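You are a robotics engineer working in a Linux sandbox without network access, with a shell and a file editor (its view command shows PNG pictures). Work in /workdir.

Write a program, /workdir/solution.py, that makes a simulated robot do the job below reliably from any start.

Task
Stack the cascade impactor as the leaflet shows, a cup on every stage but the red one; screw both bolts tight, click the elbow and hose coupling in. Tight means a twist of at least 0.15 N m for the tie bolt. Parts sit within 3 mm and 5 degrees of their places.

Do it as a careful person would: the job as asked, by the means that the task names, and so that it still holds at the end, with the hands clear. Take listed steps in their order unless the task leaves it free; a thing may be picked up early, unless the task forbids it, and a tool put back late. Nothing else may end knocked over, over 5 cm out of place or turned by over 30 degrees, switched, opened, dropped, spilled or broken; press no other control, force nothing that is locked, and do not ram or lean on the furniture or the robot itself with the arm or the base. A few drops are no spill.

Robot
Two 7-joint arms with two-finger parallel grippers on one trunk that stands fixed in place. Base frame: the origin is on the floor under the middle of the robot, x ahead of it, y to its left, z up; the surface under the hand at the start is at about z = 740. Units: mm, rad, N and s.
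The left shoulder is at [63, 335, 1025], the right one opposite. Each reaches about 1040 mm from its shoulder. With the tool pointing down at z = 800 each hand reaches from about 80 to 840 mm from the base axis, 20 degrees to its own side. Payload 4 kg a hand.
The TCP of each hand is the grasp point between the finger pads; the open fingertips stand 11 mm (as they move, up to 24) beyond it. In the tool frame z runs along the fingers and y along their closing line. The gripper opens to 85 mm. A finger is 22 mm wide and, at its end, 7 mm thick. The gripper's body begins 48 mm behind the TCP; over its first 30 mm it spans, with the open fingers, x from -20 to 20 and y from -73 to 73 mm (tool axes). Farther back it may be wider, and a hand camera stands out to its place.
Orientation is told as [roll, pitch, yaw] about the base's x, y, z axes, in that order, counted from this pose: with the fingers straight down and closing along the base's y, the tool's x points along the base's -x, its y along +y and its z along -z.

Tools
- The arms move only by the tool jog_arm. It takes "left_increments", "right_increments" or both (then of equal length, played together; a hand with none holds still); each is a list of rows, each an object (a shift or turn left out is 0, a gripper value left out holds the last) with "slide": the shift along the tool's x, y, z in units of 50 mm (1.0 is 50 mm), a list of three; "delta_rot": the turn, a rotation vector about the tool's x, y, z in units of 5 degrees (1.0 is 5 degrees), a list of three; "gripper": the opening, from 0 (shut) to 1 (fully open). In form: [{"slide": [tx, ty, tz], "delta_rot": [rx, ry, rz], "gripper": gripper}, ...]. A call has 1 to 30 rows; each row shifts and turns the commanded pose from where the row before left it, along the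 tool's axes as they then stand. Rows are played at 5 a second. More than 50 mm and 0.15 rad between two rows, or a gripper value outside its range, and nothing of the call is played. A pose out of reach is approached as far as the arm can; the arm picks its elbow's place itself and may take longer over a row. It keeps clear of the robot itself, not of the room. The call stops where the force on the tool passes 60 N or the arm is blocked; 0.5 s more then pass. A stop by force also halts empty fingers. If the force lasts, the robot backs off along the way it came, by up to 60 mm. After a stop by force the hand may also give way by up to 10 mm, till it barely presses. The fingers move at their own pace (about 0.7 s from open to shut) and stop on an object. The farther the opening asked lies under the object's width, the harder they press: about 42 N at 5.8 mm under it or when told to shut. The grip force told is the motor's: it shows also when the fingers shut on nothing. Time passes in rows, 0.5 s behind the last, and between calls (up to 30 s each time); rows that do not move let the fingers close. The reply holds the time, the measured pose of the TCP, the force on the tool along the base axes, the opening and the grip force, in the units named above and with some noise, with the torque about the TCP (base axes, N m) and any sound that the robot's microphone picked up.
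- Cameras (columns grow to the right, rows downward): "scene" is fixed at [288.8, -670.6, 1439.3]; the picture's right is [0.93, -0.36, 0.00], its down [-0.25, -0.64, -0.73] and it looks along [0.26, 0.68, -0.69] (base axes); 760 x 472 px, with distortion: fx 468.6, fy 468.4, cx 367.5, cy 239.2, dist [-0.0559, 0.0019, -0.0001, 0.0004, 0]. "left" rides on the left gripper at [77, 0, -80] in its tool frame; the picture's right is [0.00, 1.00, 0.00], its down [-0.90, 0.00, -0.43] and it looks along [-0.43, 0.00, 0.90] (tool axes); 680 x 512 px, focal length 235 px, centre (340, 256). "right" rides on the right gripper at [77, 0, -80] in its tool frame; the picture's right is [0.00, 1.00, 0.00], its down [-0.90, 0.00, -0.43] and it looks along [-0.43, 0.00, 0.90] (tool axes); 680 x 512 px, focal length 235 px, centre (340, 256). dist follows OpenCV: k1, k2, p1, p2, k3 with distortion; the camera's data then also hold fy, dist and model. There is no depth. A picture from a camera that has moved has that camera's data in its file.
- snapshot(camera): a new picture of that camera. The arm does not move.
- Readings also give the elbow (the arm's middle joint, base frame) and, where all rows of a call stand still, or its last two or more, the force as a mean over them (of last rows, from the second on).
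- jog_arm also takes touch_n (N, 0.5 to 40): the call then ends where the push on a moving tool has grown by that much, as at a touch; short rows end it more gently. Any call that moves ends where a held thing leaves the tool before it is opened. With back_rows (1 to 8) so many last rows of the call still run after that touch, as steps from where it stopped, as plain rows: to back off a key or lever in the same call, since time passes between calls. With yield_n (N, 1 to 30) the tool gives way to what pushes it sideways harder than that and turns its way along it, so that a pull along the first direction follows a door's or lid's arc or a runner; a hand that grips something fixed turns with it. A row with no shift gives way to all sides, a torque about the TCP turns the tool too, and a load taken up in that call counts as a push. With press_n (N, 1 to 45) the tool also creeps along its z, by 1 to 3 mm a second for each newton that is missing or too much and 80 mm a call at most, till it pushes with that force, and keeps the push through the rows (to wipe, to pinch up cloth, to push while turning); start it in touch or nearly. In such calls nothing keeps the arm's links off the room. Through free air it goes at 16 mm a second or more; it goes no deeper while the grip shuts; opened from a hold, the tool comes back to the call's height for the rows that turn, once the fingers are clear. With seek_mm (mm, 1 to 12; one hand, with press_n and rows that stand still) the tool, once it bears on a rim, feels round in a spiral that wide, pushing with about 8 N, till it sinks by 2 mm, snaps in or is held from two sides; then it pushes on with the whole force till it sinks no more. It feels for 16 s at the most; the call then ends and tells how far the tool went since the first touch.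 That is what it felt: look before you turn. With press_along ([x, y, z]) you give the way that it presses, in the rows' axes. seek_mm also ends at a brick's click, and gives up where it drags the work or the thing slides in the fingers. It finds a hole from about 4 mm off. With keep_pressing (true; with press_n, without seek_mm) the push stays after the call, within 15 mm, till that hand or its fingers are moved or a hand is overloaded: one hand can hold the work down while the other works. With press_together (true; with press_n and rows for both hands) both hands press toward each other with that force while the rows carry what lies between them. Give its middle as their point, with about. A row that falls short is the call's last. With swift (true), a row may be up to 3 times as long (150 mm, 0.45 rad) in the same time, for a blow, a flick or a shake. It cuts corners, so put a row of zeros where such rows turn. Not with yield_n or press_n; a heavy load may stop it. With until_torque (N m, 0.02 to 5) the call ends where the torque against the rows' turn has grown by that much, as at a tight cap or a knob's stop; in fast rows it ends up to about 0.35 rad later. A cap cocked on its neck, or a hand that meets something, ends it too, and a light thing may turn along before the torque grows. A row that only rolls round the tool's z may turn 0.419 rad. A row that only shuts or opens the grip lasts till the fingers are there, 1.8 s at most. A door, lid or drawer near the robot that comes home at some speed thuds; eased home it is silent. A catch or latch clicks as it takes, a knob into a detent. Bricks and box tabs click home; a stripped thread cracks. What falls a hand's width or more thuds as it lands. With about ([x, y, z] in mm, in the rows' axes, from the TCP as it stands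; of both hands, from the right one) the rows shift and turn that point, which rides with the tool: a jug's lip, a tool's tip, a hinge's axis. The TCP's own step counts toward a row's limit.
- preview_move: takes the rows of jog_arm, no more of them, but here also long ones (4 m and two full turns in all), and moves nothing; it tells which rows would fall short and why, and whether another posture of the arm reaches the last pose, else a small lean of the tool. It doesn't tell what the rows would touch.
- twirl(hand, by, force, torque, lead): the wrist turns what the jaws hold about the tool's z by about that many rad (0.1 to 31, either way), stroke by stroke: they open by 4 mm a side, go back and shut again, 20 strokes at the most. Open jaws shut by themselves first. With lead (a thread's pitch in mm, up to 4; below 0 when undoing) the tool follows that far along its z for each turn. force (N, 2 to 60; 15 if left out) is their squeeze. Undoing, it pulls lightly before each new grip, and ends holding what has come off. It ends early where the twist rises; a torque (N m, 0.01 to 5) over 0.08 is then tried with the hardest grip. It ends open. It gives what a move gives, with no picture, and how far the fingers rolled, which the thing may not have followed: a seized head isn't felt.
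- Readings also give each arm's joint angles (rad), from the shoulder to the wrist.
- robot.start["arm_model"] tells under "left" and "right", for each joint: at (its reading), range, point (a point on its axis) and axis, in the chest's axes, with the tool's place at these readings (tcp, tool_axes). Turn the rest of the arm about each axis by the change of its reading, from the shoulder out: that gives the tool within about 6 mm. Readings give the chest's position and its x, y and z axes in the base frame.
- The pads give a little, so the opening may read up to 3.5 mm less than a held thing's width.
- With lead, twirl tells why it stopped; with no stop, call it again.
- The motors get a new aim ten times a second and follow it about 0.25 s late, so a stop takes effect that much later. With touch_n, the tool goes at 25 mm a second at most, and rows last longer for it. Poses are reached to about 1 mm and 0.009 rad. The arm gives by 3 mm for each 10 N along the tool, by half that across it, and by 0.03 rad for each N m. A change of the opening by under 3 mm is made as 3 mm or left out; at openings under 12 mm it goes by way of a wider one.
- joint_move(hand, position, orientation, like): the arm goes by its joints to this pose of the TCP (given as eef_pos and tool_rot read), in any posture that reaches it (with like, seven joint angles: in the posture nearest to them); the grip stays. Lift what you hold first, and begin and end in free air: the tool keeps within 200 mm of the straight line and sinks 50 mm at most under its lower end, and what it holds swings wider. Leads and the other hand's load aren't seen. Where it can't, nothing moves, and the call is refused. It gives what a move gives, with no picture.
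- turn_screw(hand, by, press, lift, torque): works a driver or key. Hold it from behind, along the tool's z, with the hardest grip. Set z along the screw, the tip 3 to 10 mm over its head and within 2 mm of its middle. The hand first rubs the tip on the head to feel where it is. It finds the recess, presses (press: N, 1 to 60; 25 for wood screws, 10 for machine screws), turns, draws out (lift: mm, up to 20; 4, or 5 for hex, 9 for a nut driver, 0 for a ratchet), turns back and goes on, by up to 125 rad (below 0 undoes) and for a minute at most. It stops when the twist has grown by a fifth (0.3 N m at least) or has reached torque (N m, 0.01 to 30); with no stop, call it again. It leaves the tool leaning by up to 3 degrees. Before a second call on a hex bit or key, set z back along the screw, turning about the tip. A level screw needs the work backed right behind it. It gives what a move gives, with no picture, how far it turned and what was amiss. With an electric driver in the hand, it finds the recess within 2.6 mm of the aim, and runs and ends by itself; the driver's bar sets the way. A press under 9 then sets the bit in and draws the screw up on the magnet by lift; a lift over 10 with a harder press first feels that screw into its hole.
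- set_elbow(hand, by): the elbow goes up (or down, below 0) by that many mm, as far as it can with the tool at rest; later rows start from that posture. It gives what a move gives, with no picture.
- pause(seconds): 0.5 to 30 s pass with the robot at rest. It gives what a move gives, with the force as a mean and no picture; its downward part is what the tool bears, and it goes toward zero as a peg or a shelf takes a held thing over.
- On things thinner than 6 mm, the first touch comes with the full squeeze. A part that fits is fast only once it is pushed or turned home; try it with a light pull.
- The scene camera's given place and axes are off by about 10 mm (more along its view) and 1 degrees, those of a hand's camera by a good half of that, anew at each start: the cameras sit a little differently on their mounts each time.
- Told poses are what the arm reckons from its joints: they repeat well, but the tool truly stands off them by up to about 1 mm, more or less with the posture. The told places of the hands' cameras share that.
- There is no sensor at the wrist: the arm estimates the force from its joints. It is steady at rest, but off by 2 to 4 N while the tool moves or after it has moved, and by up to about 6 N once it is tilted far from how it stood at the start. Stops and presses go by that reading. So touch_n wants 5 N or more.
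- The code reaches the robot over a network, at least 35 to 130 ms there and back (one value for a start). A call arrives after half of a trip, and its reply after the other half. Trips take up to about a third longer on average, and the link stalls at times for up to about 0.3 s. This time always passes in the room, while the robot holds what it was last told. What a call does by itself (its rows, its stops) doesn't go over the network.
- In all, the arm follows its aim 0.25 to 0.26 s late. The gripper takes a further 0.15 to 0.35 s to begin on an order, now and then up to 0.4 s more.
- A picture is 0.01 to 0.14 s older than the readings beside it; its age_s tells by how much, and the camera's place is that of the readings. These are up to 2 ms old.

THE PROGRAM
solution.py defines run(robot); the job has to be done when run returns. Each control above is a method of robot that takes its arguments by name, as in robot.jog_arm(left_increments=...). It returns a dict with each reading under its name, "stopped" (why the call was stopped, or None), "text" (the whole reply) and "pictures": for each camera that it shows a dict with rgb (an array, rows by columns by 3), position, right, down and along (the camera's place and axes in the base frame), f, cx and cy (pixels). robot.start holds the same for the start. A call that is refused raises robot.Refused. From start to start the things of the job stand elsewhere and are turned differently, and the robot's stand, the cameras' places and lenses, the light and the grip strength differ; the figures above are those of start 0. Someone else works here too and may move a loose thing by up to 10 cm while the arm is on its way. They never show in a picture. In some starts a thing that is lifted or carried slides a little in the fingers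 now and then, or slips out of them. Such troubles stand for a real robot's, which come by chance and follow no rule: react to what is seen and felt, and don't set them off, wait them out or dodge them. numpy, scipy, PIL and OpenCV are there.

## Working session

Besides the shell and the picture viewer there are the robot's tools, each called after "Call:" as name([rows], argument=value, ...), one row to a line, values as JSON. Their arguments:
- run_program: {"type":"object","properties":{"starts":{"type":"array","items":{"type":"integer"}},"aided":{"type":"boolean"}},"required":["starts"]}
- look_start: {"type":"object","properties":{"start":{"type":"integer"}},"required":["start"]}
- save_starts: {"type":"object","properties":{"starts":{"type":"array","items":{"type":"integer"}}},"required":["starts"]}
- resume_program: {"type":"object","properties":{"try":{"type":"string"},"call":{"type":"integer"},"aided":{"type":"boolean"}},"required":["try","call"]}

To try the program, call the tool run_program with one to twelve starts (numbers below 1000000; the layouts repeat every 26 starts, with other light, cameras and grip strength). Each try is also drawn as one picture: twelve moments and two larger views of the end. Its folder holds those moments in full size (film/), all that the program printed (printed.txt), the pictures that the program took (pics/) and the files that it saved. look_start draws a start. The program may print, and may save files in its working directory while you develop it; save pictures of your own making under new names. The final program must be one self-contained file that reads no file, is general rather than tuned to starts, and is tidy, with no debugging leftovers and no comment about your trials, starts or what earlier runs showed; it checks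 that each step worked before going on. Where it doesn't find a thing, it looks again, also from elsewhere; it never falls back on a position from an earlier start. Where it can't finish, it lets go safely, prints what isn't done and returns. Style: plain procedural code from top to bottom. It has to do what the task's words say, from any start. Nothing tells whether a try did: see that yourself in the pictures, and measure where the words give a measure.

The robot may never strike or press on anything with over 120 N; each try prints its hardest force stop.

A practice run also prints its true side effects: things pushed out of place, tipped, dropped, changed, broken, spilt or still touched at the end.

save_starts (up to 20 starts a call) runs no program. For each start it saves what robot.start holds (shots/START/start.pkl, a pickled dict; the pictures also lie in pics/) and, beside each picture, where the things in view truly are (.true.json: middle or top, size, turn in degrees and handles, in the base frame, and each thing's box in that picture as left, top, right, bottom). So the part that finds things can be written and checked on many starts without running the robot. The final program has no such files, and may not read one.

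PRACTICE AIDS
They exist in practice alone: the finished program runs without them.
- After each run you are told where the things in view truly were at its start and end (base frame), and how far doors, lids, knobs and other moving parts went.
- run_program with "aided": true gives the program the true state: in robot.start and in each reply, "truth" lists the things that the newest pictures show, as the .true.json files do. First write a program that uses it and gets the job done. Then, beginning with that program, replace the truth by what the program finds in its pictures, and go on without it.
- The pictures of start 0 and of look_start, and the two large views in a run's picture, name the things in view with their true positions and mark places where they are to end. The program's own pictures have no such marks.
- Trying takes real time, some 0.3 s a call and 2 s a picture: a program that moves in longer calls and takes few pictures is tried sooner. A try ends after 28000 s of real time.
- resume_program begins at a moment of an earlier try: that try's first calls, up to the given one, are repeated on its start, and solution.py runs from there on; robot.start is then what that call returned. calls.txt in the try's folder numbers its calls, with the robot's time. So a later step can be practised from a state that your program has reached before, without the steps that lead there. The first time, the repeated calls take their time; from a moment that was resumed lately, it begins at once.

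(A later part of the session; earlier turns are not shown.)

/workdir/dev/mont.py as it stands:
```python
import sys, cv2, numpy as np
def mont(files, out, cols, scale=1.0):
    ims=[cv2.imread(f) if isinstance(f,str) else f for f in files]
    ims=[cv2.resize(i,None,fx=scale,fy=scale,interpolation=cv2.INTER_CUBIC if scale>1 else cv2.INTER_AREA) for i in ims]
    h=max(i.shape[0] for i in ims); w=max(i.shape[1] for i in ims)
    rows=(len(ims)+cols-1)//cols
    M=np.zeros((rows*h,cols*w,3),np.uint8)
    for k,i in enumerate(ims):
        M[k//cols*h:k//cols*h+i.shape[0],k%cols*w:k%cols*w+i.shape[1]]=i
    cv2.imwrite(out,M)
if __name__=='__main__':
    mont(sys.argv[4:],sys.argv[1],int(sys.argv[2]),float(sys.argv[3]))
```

```bash
cd /workdir; ls; ls dev; cat dev/p1.py
```

```text
dev
pics
runs
shots
solution.py
start0
view
Q.pkl
Q2.pkl
ba.py
cal004l.npy
cal006r.npy
edg.py
fing.py
fing2.py
geo.py
head.py
kin.py
lib.py
mont.py
off.py
p1.py
survey.py
t1.py
t2.py
truecal.pkl
truth.pkl
"""Assemble the cascade impactor: stages and cups, inlet cone, tie bolts, elbow and hose coupling.

Lengths are in mm and places in the base frame. A pose is a pair (position, rotation matrix).
Parts are found by fitting their outlines to the edges in the pictures of the hand cameras.
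"""
import cv2
import numpy as np
from scipy.optimize import least_squares, linear_sum_assignment
from scipy.spatial import cKDTree
from scipy.spatial.transform import Rotation

UP = np.array([0.0, 0.0, 1.0])
SIDE = {"left": 1, "right": -1}
WORK_AREA = np.array([[380.0, -640.0], [940.0, 640.0]])

# Stages from the bottom up, with their hues in degrees.
STAGES = {"black": None, "purple": 268, "blue": 220, "green": 145, "yellow": 50, "orange": 24, "red": 0}
STAGE_PITCH = 19.0
BASE_SEAT = 30.0
POST_Y, POST_TOP = 46.0, 30.0
SOCKET = np.array([-37.0, -63.8, 28.0])
KNOB_TOP = 186.0
RACK_TOP = 45.0
RACK_PLACES = {"bolt 1": (0, 5), "bolt 2": (60, 5), "coupling": (115, 35), "elbow": (170, 33)}


def ear(sign):
    """The top outline of one slotted ear of the cone."""
    corners = [(27, 11.5), (59, 11.5), (59, 4), (42.5, 4), (42.5, -4), (59, -4), (59, -11.5), (27, -11.5)]
    return [(across, sign * out, 26) for out, across in corners]


def rectangle(x0, x1, y0, y1, z):
    return [(x0, y0, z), (x1, y0, z), (x1, y1, z), (x0, y1, z), (x0, y0, z)]


def arch(x):
    """The upper half of the elbow's blue mouth, x in front of its axis."""
    return [(x, 13.4 * np.cos(angle), 56 + 13.4 * np.sin(angle)) for angle in np.linspace(0.3, np.pi - 0.3, 7)]


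# Each shape stands on its origin. rings: (x, y, radius, z); lines: chains of points;
# rods: solid cylinders (x, y, radius, bottom, top); bores: (radius, floor) on the axis.
SHAPES = {
    "stage": dict(rings=[(0, 0, 28, 18.3), (0, 0, 20.1, 25), (0, 0, 22.9, 24.2), (0, 0, 28, 0.6), (0, 0, 19.4, 19.6)],
                  rods=[(0, 0, 28, 0.6, 18.3), (0, 0, 22.9, 18.3, 24.6)], bores=[(19.9, 19.4)]),
    "cup": dict(rings=[(0, 0, 19, 13), (0, 0, 17.4, 13), (0, 0, 18.8, 0.6), (0, 0, 17.3, 2)],
                rods=[(0, 0, 19, 0.6, 13)], bores=[(17.4, 1.8)]),
    "cone": dict(rings=[(0, 0, 14, 58), (0, 0, 9.2, 58), (0, 0, 28, 26), (0, 0, 28, 0.6)], lines=[ear(1), ear(-1)],
                 rods=[(0, 0, 28, 0.6, 26), (0, 0, 14, 45, 58)], humps=[(0, 0, 21, 26, 35), (0, 0, 14, 35, 45)]),
    "base": dict(rings=[(0, 0, 22.3, 35.5), (0, 0, 28, BASE_SEAT)]
                 + [(0, s * POST_Y, r, POST_TOP) for s in (1, -1) for r in (10, 6.2)]
                 + [(*SOCKET[:2], r, SOCKET[2]) for r in (9, 4.3)],
                 lines=[rectangle(-52, 52, -80, 80, 13)],
                 rods=[(0, 0, 28, 13, BASE_SEAT)],
                 humps=[(0, 0, 22.8, 30, 35.3), (0, POST_Y, 10, 13, POST_TOP), (0, -POST_Y, 10, 13, POST_TOP)]),
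    "bolt": dict(rings=[(0, 0, 12, KNOB_TOP), (0, 0, 12, KNOB_TOP - 12), (0, 0, 3, 0.3)],
                 rods=[(0, 0, 3, 0, KNOB_TOP - 16), (0, 0, 12, KNOB_TOP - 12, KNOB_TOP)]),
    "coupling": dict(rings=[(0, 0, 8.2, 24), (0, 0, 8.2, 10), (0, 0, 3.4, 40), (0, 0, 3.8, 0.3)],
                     rods=[(0, 0, 8.2, 10, 24), (0, 0, 3.8, 0, 10), (0, 0, 3.8, 24, 39)]),
    "elbow": dict(rings=[(0, 0, 16, 16), (0, 0, 16, 12)],
                  lines=[rectangle(-13.7, 13.7, -13.7, 13.7, 69.8), arch(27), arch(42)]
                  + [[(x0, s * r, 56), (x1, s * r, 56)] for s in (1, -1) for x0, x1, r in ((15, 27, 11), (27, 42, 13.4))],
                  humps=[(0, 0, 14.5, 42, 69), (0, 0, 11, 16, 42), (0, 0, 16, 12, 16), (28, 0, 11, 45, 62)]),
    "rack": dict(lines=[rectangle(-25, 195, -35, 35, RACK_TOP)]),
}

arms = {hand: dict(mount=np.zeros(6)) for hand in SIDE}
world = dict(table=740.0)


def spin(vector):
    return Rotation.from_rotvec(vector).as_matrix()


def unit(vectors):
    return vectors / np.maximum(np.linalg.norm(vectors, axis=-1, keepdims=True), 1e-9)


def fingertip(gap):
    """How far the fingertips stand beyond the TCP at this opening."""
    return np.sqrt(57.5 ** 2 - (gap / 2 - 5.5) ** 2) - 33


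# ---------------------------------------------------------------- pictures

def find_edges(rgb):
    """Edge points to a fraction of a pixel, with their normals and a weight from 0 to 1."""
    smooth = cv2.GaussianBlur(rgb.astype(np.float32), (0, 0), 0.7)
    gx, gy = cv2.Scharr(smooth, -1, 1, 0), cv2.Scharr(smooth, -1, 0, 1)
    xx, xy, yy = (gx * gx).sum(2), (gx * gy).sum(2), (gy * gy).sum(2)
    angle = 0.5 * np.arctan2(2 * xy, xx - yy)
    strength = np.sqrt(xx + yy + np.hypot(xx - yy, 2 * xy))
    strength /= max(np.percentile(strength, 40), 30)
    nu, nv = np.cos(angle), np.sin(angle)
    v, u = np.indices(strength.shape, dtype=np.float32)
    ahead = cv2.remap(strength, u + nu, v + nv, cv2.INTER_CUBIC)
    behind = cv2.remap(strength, u - nu, v - nv, cv2.INTER_CUBIC)
    peak = (strength > np.maximum(ahead, behind)) & (strength > 2.5)
    ahead, behind, strength = ahead[peak], behind[peak], strength[peak]
    normals = np.c_[nu[peak], nv[peak]].astype(float)
    shift = 0.5 * (behind - ahead) / (behind + ahead - 2 * strength)
    return np.c_[u[peak], v[peak]] + shift[:, None] * normals, normals, strength ** 2 / (strength ** 2 + 16)


def edge_keys(pixels, normals):
    """Search keys that lie close together for edges of like place and direction."""
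    nu, nv = normals[..., 0], normals[..., 1]
    return np.concatenate([pixels, 3 * np.stack([nu * nu - nv * nv, 2 * nu * nv], -1)], -1)


def place_camera(view, mount):
    """The view with its camera moved by a mount correction (shift and turn in the tool's axes)."""
    tool = view["tool"][1]
    return dict(view, eye=view["told_eye"] + tool @ mount[:3], axes=spin(tool @ mount[3:]) @ view["told_axes"])


def project(view, points):
    local = (points - view["eye"]) @ view["axes"]
    return view["centre"] + view["f"] * local[..., :2] / np.maximum(local[..., 2:], 1)


def onto_plane(view, pixels, height):
    rays = np.c_[(pixels - view["centre"]) / view["f"], np.ones(len(pixels))] @ view["axes"].T
    return view["eye"] + rays * ((height - view["eye"][2]) / np.minimum(rays[:, 2:], -1e-3))


def open_area(view):
    """A mask of the pixels that the hand itself does not cover."""
    mask = np.ones(view["rgb"].shape[:2], np.uint8)
    half, tip = view["gap"] / 2, fingertip(view["gap"])
    blocks = [(11, half, half + 7, tip - 38, tip), (11, half + 6, half + 17, tip - 45, tip - 15),
              (17, half + 3, half + 32, tip - 60, tip - 38), (19, 22, 75, -60, tip - 55), (19, 0, 75, -60, -48)]
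    for x, y0, y1, z0, z1 in blocks:
        for sign in (1, -1):
            corners = np.array([(a, sign * b, c) for a in (x, -x) for b in (y0, y1) for c in (z0, z1)])
            pixels = project(view, view["tool"][0] + corners @ view["tool"][1].T)
            cv2.fillConvexPoly(mask, cv2.convexHull(np.round(pixels).astype(np.int32)), 0)
    mask[:3] = mask[-3:] = mask[:, :3] = mask[:, -3:] = 0
    return mask


def make_view(picture, tool, gap, mount):
    left, _, right = np.linalg.svd(np.array([picture["right"], picture["down"], picture["along"]], float).T)
    rgb = np.asarray(picture["rgb"])
    pixels, normals, weights = find_edges(rgb)
    view = dict(rgb=rgb, f=picture["f"], centre=np.array([picture["cx"], picture["cy"]]) - 0.5,
                told_eye=np.array(picture["position"], float), told_axes=left @ right, tool=tool, gap=gap,
                pixels=pixels, normals=normals, weights=weights, tree=cKDTree(edge_keys(pixels, normals)))
    view = place_camera(view, mount)
    return dict(view, open=open_area(view))


def sample(image, pixels):
    u, v = np.round(pixels).astype(int).T
    return image[np.clip(v, 0, image.shape[0] - 1), np.clip(u, 0, image.shape[1] - 1)]


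def colour_at(view, points):
    """The median colour at these places, as red, green and blue."""
    return np.median(sample(view["rgb"], project(view, points)), axis=0)


# ---------------------------------------------------------------- outlines

def circle(radius, height, count=24):
    angles = np.linspace(0, 2 * np.pi, count, endpoint=False)
    return np.c_[radius * np.cos(angles), radius * np.sin(angles), np.full(count, height)]


def outline(shape, eye, spacing=2.0):
    """Points and directions of the edges that show from eye, all in the shape's own axes."""
    points, tangents = [], []
    for x, y, radius, z in shape.get("rings", []):
        ring = circle(radius, 0, int(2 * np.pi * radius / spacing) + 6)
        points.append(ring + (x, y, z))
        tangents.append(np.cross(UP, ring) / radius)
    chains = list(shape.get("lines", []))
    for x, y, radius, bottom, top in shape.get("rods", []):
        away = eye[:2] - (x, y)
        if np.linalg.norm(away) > 1.2 * radius:
            for sign in (1, -1):
                angle = np.arctan2(away[1], away[0]) + sign * np.arccos(radius / np.linalg.norm(away))
                chains.append([(x + radius * np.cos(angle), y + radius * np.sin(angle), z) for z in (bottom, top)])
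    for chain in chains:
        for start, end in zip(np.array(chain[:-1], float), np.array(chain[1:], float)):
            seen_length = np.linalg.norm(np.cross(end - start, unit(eye - (start + end) / 2)))
            count = int(seen_length / spacing) + 1
            along = (np.arange(count)[:, None] + 0.5) / count
            points.append(start + along * (end - start))
            tangents.append(np.tile(unit(end - start), (len(along), 1)))
    points, tangents = np.concatenate(points), np.concatenate(tangents)
    probes = points[:, None] + unit(eye - points)[:, None] * np.geomspace(0.8, 90, 22)[:, None]
    solid = np.zeros(probes.shape[:2], bool)
    for x, y, radius, bottom, top in shape.get("rods", []) + shape.get("humps", []):
        solid |= (np.hypot(probes[..., 0] - x, probes[..., 1] - y) < radius - 0.15) \
            & (probes[..., 2] > bottom) & (probes[..., 2] < top)
    for radius, floor in shape.get("bores", []):
        solid &= (np.hypot(probes[..., 0], probes[..., 1]) > radius + 0.15) | (probes[..., 2] < floor)
    seen = ~solid.any(1)
    return points[seen], tangents[seen]


def shown_outline(view, shape, pose):
    """The outline in the base frame, less what the hand covers, and the share of it that is left."""
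    position, rotation = pose
    points, tangents = outline(shape, (view["eye"] - position) @ rotation)
    points, tangents = position + points @ rotation.T, tangents @ rotation.T
    shown = sample(view["open"], project(view, points)).astype(bool) | shape.get("uncovered", False)
    return points[shown], tangents[shown], shown.mean()


def match_edges(view, points, tangents, slack):
    """For outline points: how far off the nearest like edge lies (px), the match's weight, and the normal."""
    pixels = project(view, points)
    along = unit(project(view, points + 0.1 * tangents) - pixels)
    normals = np.stack([along[..., 1], -along[..., 0]], -1)
    distance, index = view["tree"].query(edge_keys(pixels, normals), distance_upper_bound=2.0 + 2 * slack)
    index = np.minimum(index, len(view["pixels"]) - 1)
    offset = ((view["pixels"][index] - pixels) * normals).sum(-1)
    rest = np.minimum(distance, 50) ** 2 - offset ** 2
    weight = view["weights"][index] * np.exp(-0.5 * (offset / slack) ** 2 - np.maximum(rest, 0) / 6)
    return offset, weight * np.isfinite(distance), normals


def best_shift(views, shape, pose, shifts):
    """The one of these shifts under which the outline meets the most edges."""
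    score = np.zeros(len(shifts))
    for view in views:
        points, tangents, _ = shown_outline(view, shape, pose)
        every = len(points) // 90 + 1
        if len(points):
            score += match_edges(view, points[::every] + shifts[:, None], tangents[::every], 1.0)[1].sum(1) * every
    return pose[0] + shifts[score.argmax()], pose[1]


def grid(step, x, y, z=0):
    axes = [np.arange(-int(reach / step), int(reach / step) + 1) * step for reach in (x, y, z)]
    return np.stack(np.meshgrid(*axes), -1).reshape(-1, 3).astype(float)


def support(view, shape, pose):
    """The share of the outline that lies on edges, or None where too little of it is in view."""
    points, tangents, share = shown_outline(view, shape, pose)
    return match_edges(view, points, tangents, 0.7)[1].mean() if share > 0.55 else None


def fit(views, shape, pose, freedom, frame=np.eye(3)):
    """Draw the pose onto the edges. freedom: its likely error, three shifts and three turns in frame's axes."""
    position, rotation = pose
    scale = np.kron(np.eye(2), frame) * np.asarray(freedom, float)
    moved = np.zeros(6)
    for slack in (1.5, 1.0, 0.6):
        outlines = [shown_outline(view, shape, (position, rotation))[:2] for view in views]
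        outlines = [((points - position) @ rotation, tangents @ rotation) for points, tangents in outlines]
        for _ in range(4):
            matrix, vector = np.eye(6), -moved
            for view, (points, tangents) in zip(views, outlines):
                arm = points @ rotation.T
                offset, weight, normals = match_edges(view, position + arm, tangents @ rotation.T, slack)
                local = (position + arm - view["eye"]) @ view["axes"]
                depth = np.maximum(local[:, 2:], 1)
                pull = np.c_[normals, -(normals * local[:, :2]).sum(1) / depth[:, 0]] @ view["axes"].T * view["f"] / depth
                rows = np.c_[pull, np.cross(arm, pull)] @ scale
                matrix = matrix + rows.T @ (rows * weight[:, None])
                vector = vector + rows.T @ (offset * weight)
            step = np.linalg.solve(matrix, vector)
            moved += step
            position, rotation = position + scale[:3] @ step, spin(scale[3:] @ step) @ rotation
    return position, rotation


def edges_on_plane(views, height):
    """All edges laid onto a level plane: their places, their directions and the length each stands for."""
    spots, steps, weights = [], [], []
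    for view in views:
        keep = sample(view["open"], view["pixels"]).astype(bool)
        pixels, normals = view["pixels"][keep], view["normals"][keep]
        spots.append(onto_plane(view, pixels, height))
        steps.append(onto_plane(view, pixels + normals[:, ::-1] * (1, -1), height) - spots[-1])
        weights.append(view["weights"][keep] * np.minimum(np.linalg.norm(steps[-1], axis=1), 2.5))
    return np.concatenate(spots), unit(np.concatenate(steps)), np.concatenate(weights)


def tally(spots, weights, area):
    """The weights summed in cells of 2 mm."""
    size = ((area[1] - area[0]) / 2).astype(int) + 1
    cells = np.round((spots[:, :2] - area[0]) / 2).astype(int)
    inside = ((cells >= 0) & (cells < size)).all(1)
    sums = np.bincount(cells[inside] @ (size[1], 1), weights[inside], size.prod())
    return sums.reshape(size).astype(np.float32)


def ring_peaks(views, shape, level, count, area=WORK_AREA):
    """Places on a level where the edges vote for the middle of the shape's first two rings."""
    votes = 0
    for _, _, radius, z in shape["rings"][:2]:
        spots, directions, weights = edges_on_plane(views, level + z)
        votes = votes + sum(tally(spots + sign * radius * np.cross(UP, directions), weights, area) for sign in (1, -1))
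    votes = cv2.GaussianBlur(votes, (0, 0), 1.0) - cv2.GaussianBlur(votes, (0, 0), 4.0)
    cells = np.argwhere((votes == cv2.dilate(votes, np.ones((7, 7)))) & (votes > 0))
    cells = cells[np.argsort(-votes[tuple(cells.T)])[:count]]
    return [np.r_[area[0] + 2 * cell, level] for cell in cells]


# ---------------------------------------------------------------- camera mounts

SLIDE = (5, 5, 0, 0, 0, 0)


def finger_shape(gap):
    """The edges of the two finger pads that face the camera, in the tool's axes."""
    tip, lines = fingertip(gap), []
    for sign in (1, -1):
        pad, inner, outer = (sign * (gap / 2 + out) for out in (0.1, 1.55, 6.7))
        lines.append([(11, y, tip - back) for y, back in ((inner, 3.3), (outer, 3.3), (outer, 37.3), (inner, 37.3), (inner, 3.3))])
        lines += [[(9, pad, tip - 0.4), (-9, pad, tip - 0.4)], [(-11, pad, tip - 5), (-11, pad, tip - 37)]]
    return dict(lines=lines, uncovered=True)


def calibrate(hand, views):
    """Find how the camera sits on the hand, from its fingers and from round parts seen in several views.

    Returns the corrected views and the height of the table.
    """
    mount, table = np.zeros(6), world["table"]
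    tool = views[0]["tool"]
    shifts = grid(1.5, 13, 13, 13) @ tool[1].T
    score = np.zeros(len(shifts))
    for view in views:
        points, tangents, _ = shown_outline(view, finger_shape(view["gap"]), view["tool"])
        score += match_edges(view, points[::4] - shifts[:, None], tangents[::4], 1.5)[1].sum(1)
    mount[:3] = shifts[score.argmax()] @ tool[1]
    for _ in range(2):
        views = [place_camera(view, mount) for view in views]
        views = [dict(view, open=open_area(view)) for view in views]
        fingers, marks, sightings = [], [], []
        for number, view in enumerate(views):
            shape = finger_shape(view["gap"])
            pose = fit([view], shape, view["tool"], (3, 3, 3, 0, 0, 0))
            points, tangents, _ = shown_outline(view, shape, pose)
            offset, weight, normals = match_edges(view, points, tangents, 0.6)
            fingers.append((points - pose[0] + view["tool"][0], project(view, points) + offset[:, None] * normals,
                            normals * 0.25 * np.sqrt(weight)[:, None]))
            taken = []
            for kind, height in (("stage", 20), ("cup", 11)):
                for spot in ring_peaks([view], SHAPES[kind], table, 9):
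                    pose = fit([view], SHAPES[kind], (spot, np.eye(3)), SLIDE)
                    if (support(view, SHAPES[kind], pose) or 0) < 0.42 or any(np.linalg.norm(pose[0] - t) < 35 for t in taken):
                        continue
                    taken.append(pose[0])
                    same = [i for i, mark in enumerate(marks) if np.linalg.norm(mark - (*pose[0][:2], height)) < 8]
                    if not same:
                        marks.append(np.r_[pose[0][:2], height])
                    sightings.append((number, same[0] if same else len(marks) - 1, *project(view, pose[0] + height * UP)))
        marks, sightings = np.reshape(marks, (-1, 3)), np.reshape(sightings, (-1, 4))

        def misfit(guess):
            places = np.c_[guess[7:].reshape(-1, 2), marks[:, 2] + guess[6]]
            rest = [guess[:3] / 50, guess[3:6] / 0.08, [(guess[6] - world["table"]) / 30]]
            for number, (view, (points, pixels, normals)) in enumerate(zip(views, fingers)):
                view = place_camera(view, guess[:6])
                seen = sightings[sightings[:, 0] == number]
                rest.append((project(view, places[seen[:, 1].astype(int)]) - seen[:, 2:]).ravel())
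                rest.append(((project(view, points) - pixels) * normals).sum(1))
            return np.concatenate(rest)

        guess = np.r_[mount, table, marks[:, :2].ravel()]
        for scale in (2.0, 0.3):
            guess = least_squares(misfit, guess, loss="cauchy", f_scale=scale, x_scale="jac").x
        mount, table = guess[:6], guess[6]
        DBG.update(fingers=fingers, marks=marks, sightings=sightings, res=misfit(guess), guess=guess)
    arms[hand]["mount"] = mount
    views = [place_camera(view, mount) for view in views]
    return [dict(view, open=open_area(view)) for view in views], table
DBG = {}


# ---------------------------------------------------------------- finding the parts

def yawed(angle):
    return spin(angle * UP)


def yaw_of(rotation):
    return np.arctan2(rotation[1, 0], rotation[0, 0])


def rate(views, shape, pose):
    """The support of a pose in the views that show it best."""
    supports = sorted((s for s in (support(view, shape, pose) for view in views) if s is not None), reverse=True)
    return np.mean(supports[:max(2, (len(supports) + 1) // 2)]) if supports else 0.0


def best_yaw(views, shape, position, angles):
    return position, yawed(max(angles, key=lambda angle: rate(views, shape, (position, yawed(angle)))))


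def candidates(views, kind, level, count, area=WORK_AREA):
    """Fitted poses of a shape standing on a level, each with its rating, the best first."""
    shape, found = SHAPES[kind], []
    for spot in ring_peaks(views, shape, level, count, area):
        pose = (spot, np.eye(3))
        near = [view for view in views if sample(view["open"], project(view, (spot + shape["rings"][0][3] * UP)[None]))[0]]
        near = sorted(near, key=lambda view: np.linalg.norm(view["eye"] - spot))[:4]
        if "lines" in shape:
            pose = best_yaw(near[:2], shape, spot, np.radians(np.arange(0, 360 if kind == "base" else 180, 4)))
        pose = fit(near, shape, pose, (5, 5, 0, 0, 0, 0.1 if "lines" in shape else 0))
        found.append((rate(near, shape, pose), pose))
    return sorted(found, key=lambda item: -item[0])


def rack_pose(rack, name):
    """Where a part stands in the rack."""
    along, height = RACK_PLACES[name]
    return rack[0] + rack[1] @ (along, 0, height), rack[1] @ yawed(-np.pi / 2)


def find_rack(views):
    """The rack's pose, from the two long edges of its top and from the parts that stand in it."""
    spots, directions, weights = edges_on_plane(views, world["table"] + RACK_TOP)
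    inside = ((spots[:, :2] > WORK_AREA[0]) & (spots[:, :2] < WORK_AREA[1])).all(1)
    middle, area = np.r_[WORK_AREA.mean(0), world["table"]], np.array([[-700.0, -700.0], [700.0, 700.0]])
    spots, directions, weights = spots[inside] - middle, directions[inside], weights[inside]
    peaks = []
    for angle in np.radians(np.arange(0, 180, 1.5)):
        axes = yawed(angle)
        lengthwise, crosswise = np.abs(directions @ axes[:, 1]) < 0.12, np.abs(directions @ axes[:, 0]) < 0.12
        sides = cv2.boxFilter(tally(spots[lengthwise] @ axes, weights[lengthwise], area), -1, (2, 110), normalize=False)
        ends = cv2.boxFilter(tally(spots[crosswise] @ axes, weights[crosswise], area), -1, (35, 3), normalize=False)
        votes = np.minimum(np.roll(sides, 17, 1), np.roll(sides, -18, 1)) + (np.roll(ends, 55, 0) + np.roll(ends, -55, 0)) / 2
        cell = np.array(np.unravel_index(votes.argmax(), votes.shape))
        peaks.append((votes.max(), middle + axes @ np.r_[area[0] + 2 * cell, 0], angle))
    found = []
    for _, centre, angle in sorted(peaks, key=lambda peak: -peak[0])[:8]:
        for axes in (yawed(angle), yawed(angle + np.pi)):
            rack = fit(views, SHAPES["rack"], (centre - 85 * axes[:, 0], axes), (5, 5, 0, 0, 0, 0.05))
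            parts = [rate(views, SHAPES[kind_of(name)], rack_pose(rack, name)) for name in RACK_PLACES]
            found.append((rate(views, SHAPES["rack"], rack) + np.mean(parts), rack))
    DBG["racks"] = found
    return max(found, key=lambda item: item[0])


def kind_of(name):
    return "stage" if name in STAGES else name.split()[0]


def stage_colour(views, position):
    """The hue (degrees) and the saturation of a stage, from the parts of it that do not glare."""
    points = position + np.concatenate([circle(25.5, 19), circle(12, 20), circle(21.5, 25)])
    colours = []
    for view in views:
        pixels = project(view, points)
        colours.append(sample(view["rgb"], pixels)[sample(view["open"], pixels).astype(bool)])
    colours = np.concatenate(colours).astype(np.float32)
    chroma = np.ptp(colours, axis=1)
    vivid = colours[(chroma >= np.median(chroma)) & (colours.max(1) < 250)] if colours.max(1).min() < 250 else colours
    hue, saturation, value = cv2.cvtColor((vivid if len(vivid) else colours).mean(0)[None, None], cv2.COLOR_RGB2HSV)[0, 0]
    return hue, saturation, np.median(chroma)
```

```bash
cd /workdir; cat dev/head.py; cat dev/survey.py; cat dev/off.py
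```

```text
import numpy as np, cv2, time
from scipy.spatial.transform import Rotation as Rot
np.set_printoptions(suppress=True,legacy='1.25')
R0=np.diag([-1.,1,-1])
d=np.radians
def rpy2R(rpy): return Rot.from_euler('xyz',rpy).as_matrix()@R0
def R2rpy(R): return Rot.from_matrix(R@R0.T).as_euler('xyz')
def att(head,tilt): return Rot.from_euler('ZY',[d(head),-d(tilt)]).as_matrix()@np.diag([1.,-1,-1])
def ext(g): return 11+np.sqrt(57.5**2-(g/2-5.5)**2)-44
S={}; CMD={}
def init(robot):
    S['robot']=robot; S['r']=robot.start
    if 'left_eef_pos' not in S['r']: S['r']=robot.pause(seconds=0.5)
    for h in ('left','right'): CMD[h]=pose(h)
def pose(h):
    return np.array(S['r'][h+'_eef_pos'],float), rpy2R(S['r'][h+'_tool_rot'])
def rows_to(p,R,p1,R1,step=40.,astep=0.13,grip=None):
    rv=Rot.from_matrix(R.T@R1).as_rotvec()
    n=int(max(1,np.ceil(np.linalg.norm(p1-p)/step),np.ceil(np.linalg.norm(rv)/astep)))
    rows=[]
    for i in range(n):
        Ri=R@Rot.from_rotvec(rv*i/n).as_matrix()
        row={'slide':(Ri.T@(p1-p)/n/50).tolist(),'delta_rot':(rv/n/np.radians(5)).tolist()}
        if grip is not None: row['gripper']=min(1,grip/85)
        rows.append(row)
    return rows
def show(h,tag=''):
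    r=S['r']
    print(tag,'t',r['clock'],h[0],r[h+'_eef_pos'],'F',r[h+'_wrist_force'],'M',r[h+'_moment'],'gap',r[h+'_finger_gap'],r[h+'_grip_force'],'q',np.round(r[h+'_joint angles'],2).tolist(),extra() or '')
def extra():
    return [l for l in S['r']['text'].split('\n') if not l.startswith(('left_','right_','clock','chest','left joints','right joints'))]
def jog(h,rows,**kw):
    for i in range(0,len(rows),30):
        S['r']=S['robot'].jog_arm(**{h+'_increments':rows[i:i+30]},**kw)
        if S['r']['stopped']: break
def goto(h,p1,R1=None,step=40.,grip=None,tag='goto',**kw):
    p,R=CMD[h]; p1=np.array(p1,float)
    if R1 is None: R1=R
    jog(h,rows_to(p,R,p1,R1,step,grip=grip),**kw)
    p,R=pose(h)
    CMD[h]=(p,R) if S['r']['stopped'] or 'out of reach' in S['r']['text'] else (p1,R1)
    if tag: show(h,f'{tag} err {np.round(p-p1,1)} {np.round(Rot.from_matrix(R@R1.T).as_rotvec()*1000,0)}')
    return p-p1
def rel(h,v,**kw): return goto(h,CMD[h][0]+v,**kw)
CAM=np.array([77.,0,-80])
def camto(h,c,R):
    return goto(h,np.array(c,float)-R@CAM,R)
def snap(c):
    r=S['robot'].snapshot(camera=c); return r['pictures'][c]
def pause(h,t=0.5):
    S['r']=S['robot'].pause(seconds=t); show(h,'pause')
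def grip(h,mm):
    jog(h,[{'gripper':min(1,mm/85)}]); show(h,f'grip {mm}')
def elbow(h,by):
    S['r']=S['robot'].set_elbow(hand=h,by=by); show(h,f'elbow {S["r"][h+"_elbow"]}')
def turn_out(h):
    q=S['r'][h+'_joint angles'][6]
    a=-q if h=='left' else q
    n=int(abs(a)/0.4)+1
    jog(h,[{'delta_rot':[0,0,a/n/d(5)]}]*n); show(h,'turn')
    CMD[h]=(CMD[h][0],CMD[h][1]@Rot.from_rotvec([0,0,a]).as_matrix())
def tcp_for(xy,ztip,w,R,back=0.):
    """TCP so that the lowest finger corner is at ztip"""
    x,z=R[:,0],R[:,2]; f=np.array([x[0],x[1],0]); f/=np.linalg.norm(f)
    tip=np.array([xy[0],xy[1],ztip+11*abs(x[2])])+back*f
    return tip-ext(w)*z
def fine(h,p,R=None,**kw):
    e=goto(h,p,R,**kw)
    if np.linalg.norm(e)>0.7 and not S['r']['stopped']:
        goto(h,np.array(p)-e,tag='corr')
UP=np.array([0,0,1.])
def pick(h,xy,ztip,w,R,back=0.,sq=6,high=60):
    p=tcp_for(xy,ztip,w,R,back)
    goto(h,p+high*UP,R,grip=w+20); snap(h)
    fine(h,p+10*UP); rel(h,-10*UP,step=10)
    grip(h,w-sq); off=pose(h)[0]-np.r_[xy,740.]
    rel(h,high*UP); snap(h)
    return off
import json
def run(robot):
    init(robot); T=[]
    for h,s in (('left',1),('right',-1)):
        goto(h,(400,s*290,1040),tag=''); turn_out(h); goto(h,(400,s*290,1040),att(0,0),tag=''); elbow(h,200); CMD[h]=pose(h)
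    for h,s in (('left',1),('right',-1)):
        for k,(x,y) in enumerate(((440,300),(620,300),(620,90),(440,90))):
            goto(h,(x,s*y,985),att(0,15),grip=85 if k%2==0 else 36,tag='')
            r=robot.snapshot(camera=h); T+=r.get('truth',[])
            p=r['pictures'][h]
            json.dump({k:v for k,v in S['r'].items() if k.startswith(h)},open(f'read_{h}_{k}.json','w'))
        goto(h,(400,s*290,1040),att(0,0),grip=85,tag='')
    json.dump(T,open('truth.json','w'))
import sys,glob,json,pickle,time,os; sys.path.insert(0,'/workdir/dev')
from lib import loadpic, rpy2R
from mont import mont
import numpy as np, cv2
np.set_printoptions(suppress=True,legacy='1.25',linewidth=200)
TRUTH=pickle.load(open('/workdir/dev/truth.pkl','rb'))
def tool_of(p):
    a=np.radians(25.47); B=np.array([[0,1,0],[-np.cos(a),0,-np.sin(a)],[-np.sin(a),0,np.cos(a)]]).T
    u,_,vt=np.linalg.svd(np.array([p['right'],p['down'],p['along']]).T); R=u@vt@B.T
    return np.array(p['position'])-R@[77,0,-80],R
def survey_views(M,s,h):
    fs=[f for f in sorted(glob.glob(f'/workdir/runs/016_start{s}/pics/*_{h}.png')) if '000_' not in f]; V=[]
    for k,f in enumerate(fs):
        r=json.load(open(f'/workdir/runs/016_start{s}/read_{h}_{k}.json'))
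        p=loadpic(f); V.append(M.make_view(p,tool_of(p),r[h+'_finger_gap'],np.zeros(6)))
    return V
def overlay(M,view,items,box=None,k=3,edges=False,gain=1.0):
    if box is None:
        px=np.concatenate([M.project(view,M.shown_outline(view,dict(s,uncovered=True),p)[0]) for s,p in items]); c=(px.min(0)+px.max(0))/2; r=max(np.ptp(px,axis=0))/2+8
        box=(c[0]-r,c[1]-r,c[0]+r,c[1]+r); k=k*75/r if k<20 else k/(2*r)
    A=np.array([[k,0,-k*box[0]],[0,k,-k*box[1]]],float)
    im=cv2.warpAffine(np.clip(view['rgb'][:,:,::-1]*gain,0,255).astype(np.uint8),A,(int(k*(box[2]-box[0])),int(k*(box[3]-box[1]))),flags=cv2.INTER_CUBIC)
    dot=lambda p,c,r=1.2: cv2.circle(im,tuple(np.round((k*(p-box[:2]))*8).astype(int)),int(8*r),c,-1,cv2.LINE_AA,3)
    if edges:
        for p,w in zip(view['pixels'],view['weights']):
            if box[0]<p[0]<box[2] and box[1]<p[1]<box[3]: dot(p,(0,int(255*w),int(255*w)),0.7)
    for s,p in items:
        P,T,_=M.shown_outline(view,s,p)
        if len(P)==0: continue
        o,w,n=M.match_edges(view,P,T,0.7)
        for q,ww in zip(M.project(view,P),w): dot(q,(0,255,0) if ww>0.4 else (0,0,255))
    return im
MOUNT0={'left':np.r_[1.8,1.2,-4.,np.radians([0.08,-0.31,0.35])],'right':np.r_[-5,-6.4,-0.3,np.radians([-0.23,0.24,0.38])]}
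def view0(M,run,n,h,gap):
    p=loadpic(f'/workdir/runs/{run}_start0/pics/{n:03d}_{h}.png'); return M.make_view(p,tool_of(p),gap,MOUNT0[h])
def orthov(M,v,pose,x0,x1,y0,y1,z,res=0.25,gain=1.0,plane='xy'):
    xs=np.arange(x0,x1,res); ys=np.arange(y1,y0,-res); X,Y=np.meshgrid(xs,ys); Z=np.full_like(X,z)
    P=np.stack({'xy':[X,Y,Z],'xz':[X,Z,Y],'yz':[Z,X,Y]}[plane],-1)
    uv=M.project(v,pose[0]+P@pose[1].T).astype(np.float32)
    im=cv2.remap(np.clip(v['rgb'][:,:,::-1]*gain,0,255).astype(np.uint8),uv[...,0],uv[...,1],cv2.INTER_CUBIC)
    for x in range(int(np.ceil(x0/10))*10,int(x1),10):
        u=int((x-x0)/res); cv2.line(im,(u,0),(u,8),(0,255,255)); x%20 or cv2.putText(im,str(x),(u-8,20),0,0.35,(0,255,255))
    for y in range(int(np.ceil(y0/10))*10,int(y1),10):
        u=int((y1-y)/res); cv2.line(im,(0,u),(8,u),(0,255,255)); cv2.putText(im,str(y),(10,u+4),0,0.35,(0,255,255))
    return im
def load_survey(M,s):
    V,table=pickle.load(open(f'/tmp/sv{s}.pkl','rb')); M.world['table']=table
    for v in V: v['tree']=M.cKDTree(M.edge_keys(v['pixels'],v['normals']))
    return V
```

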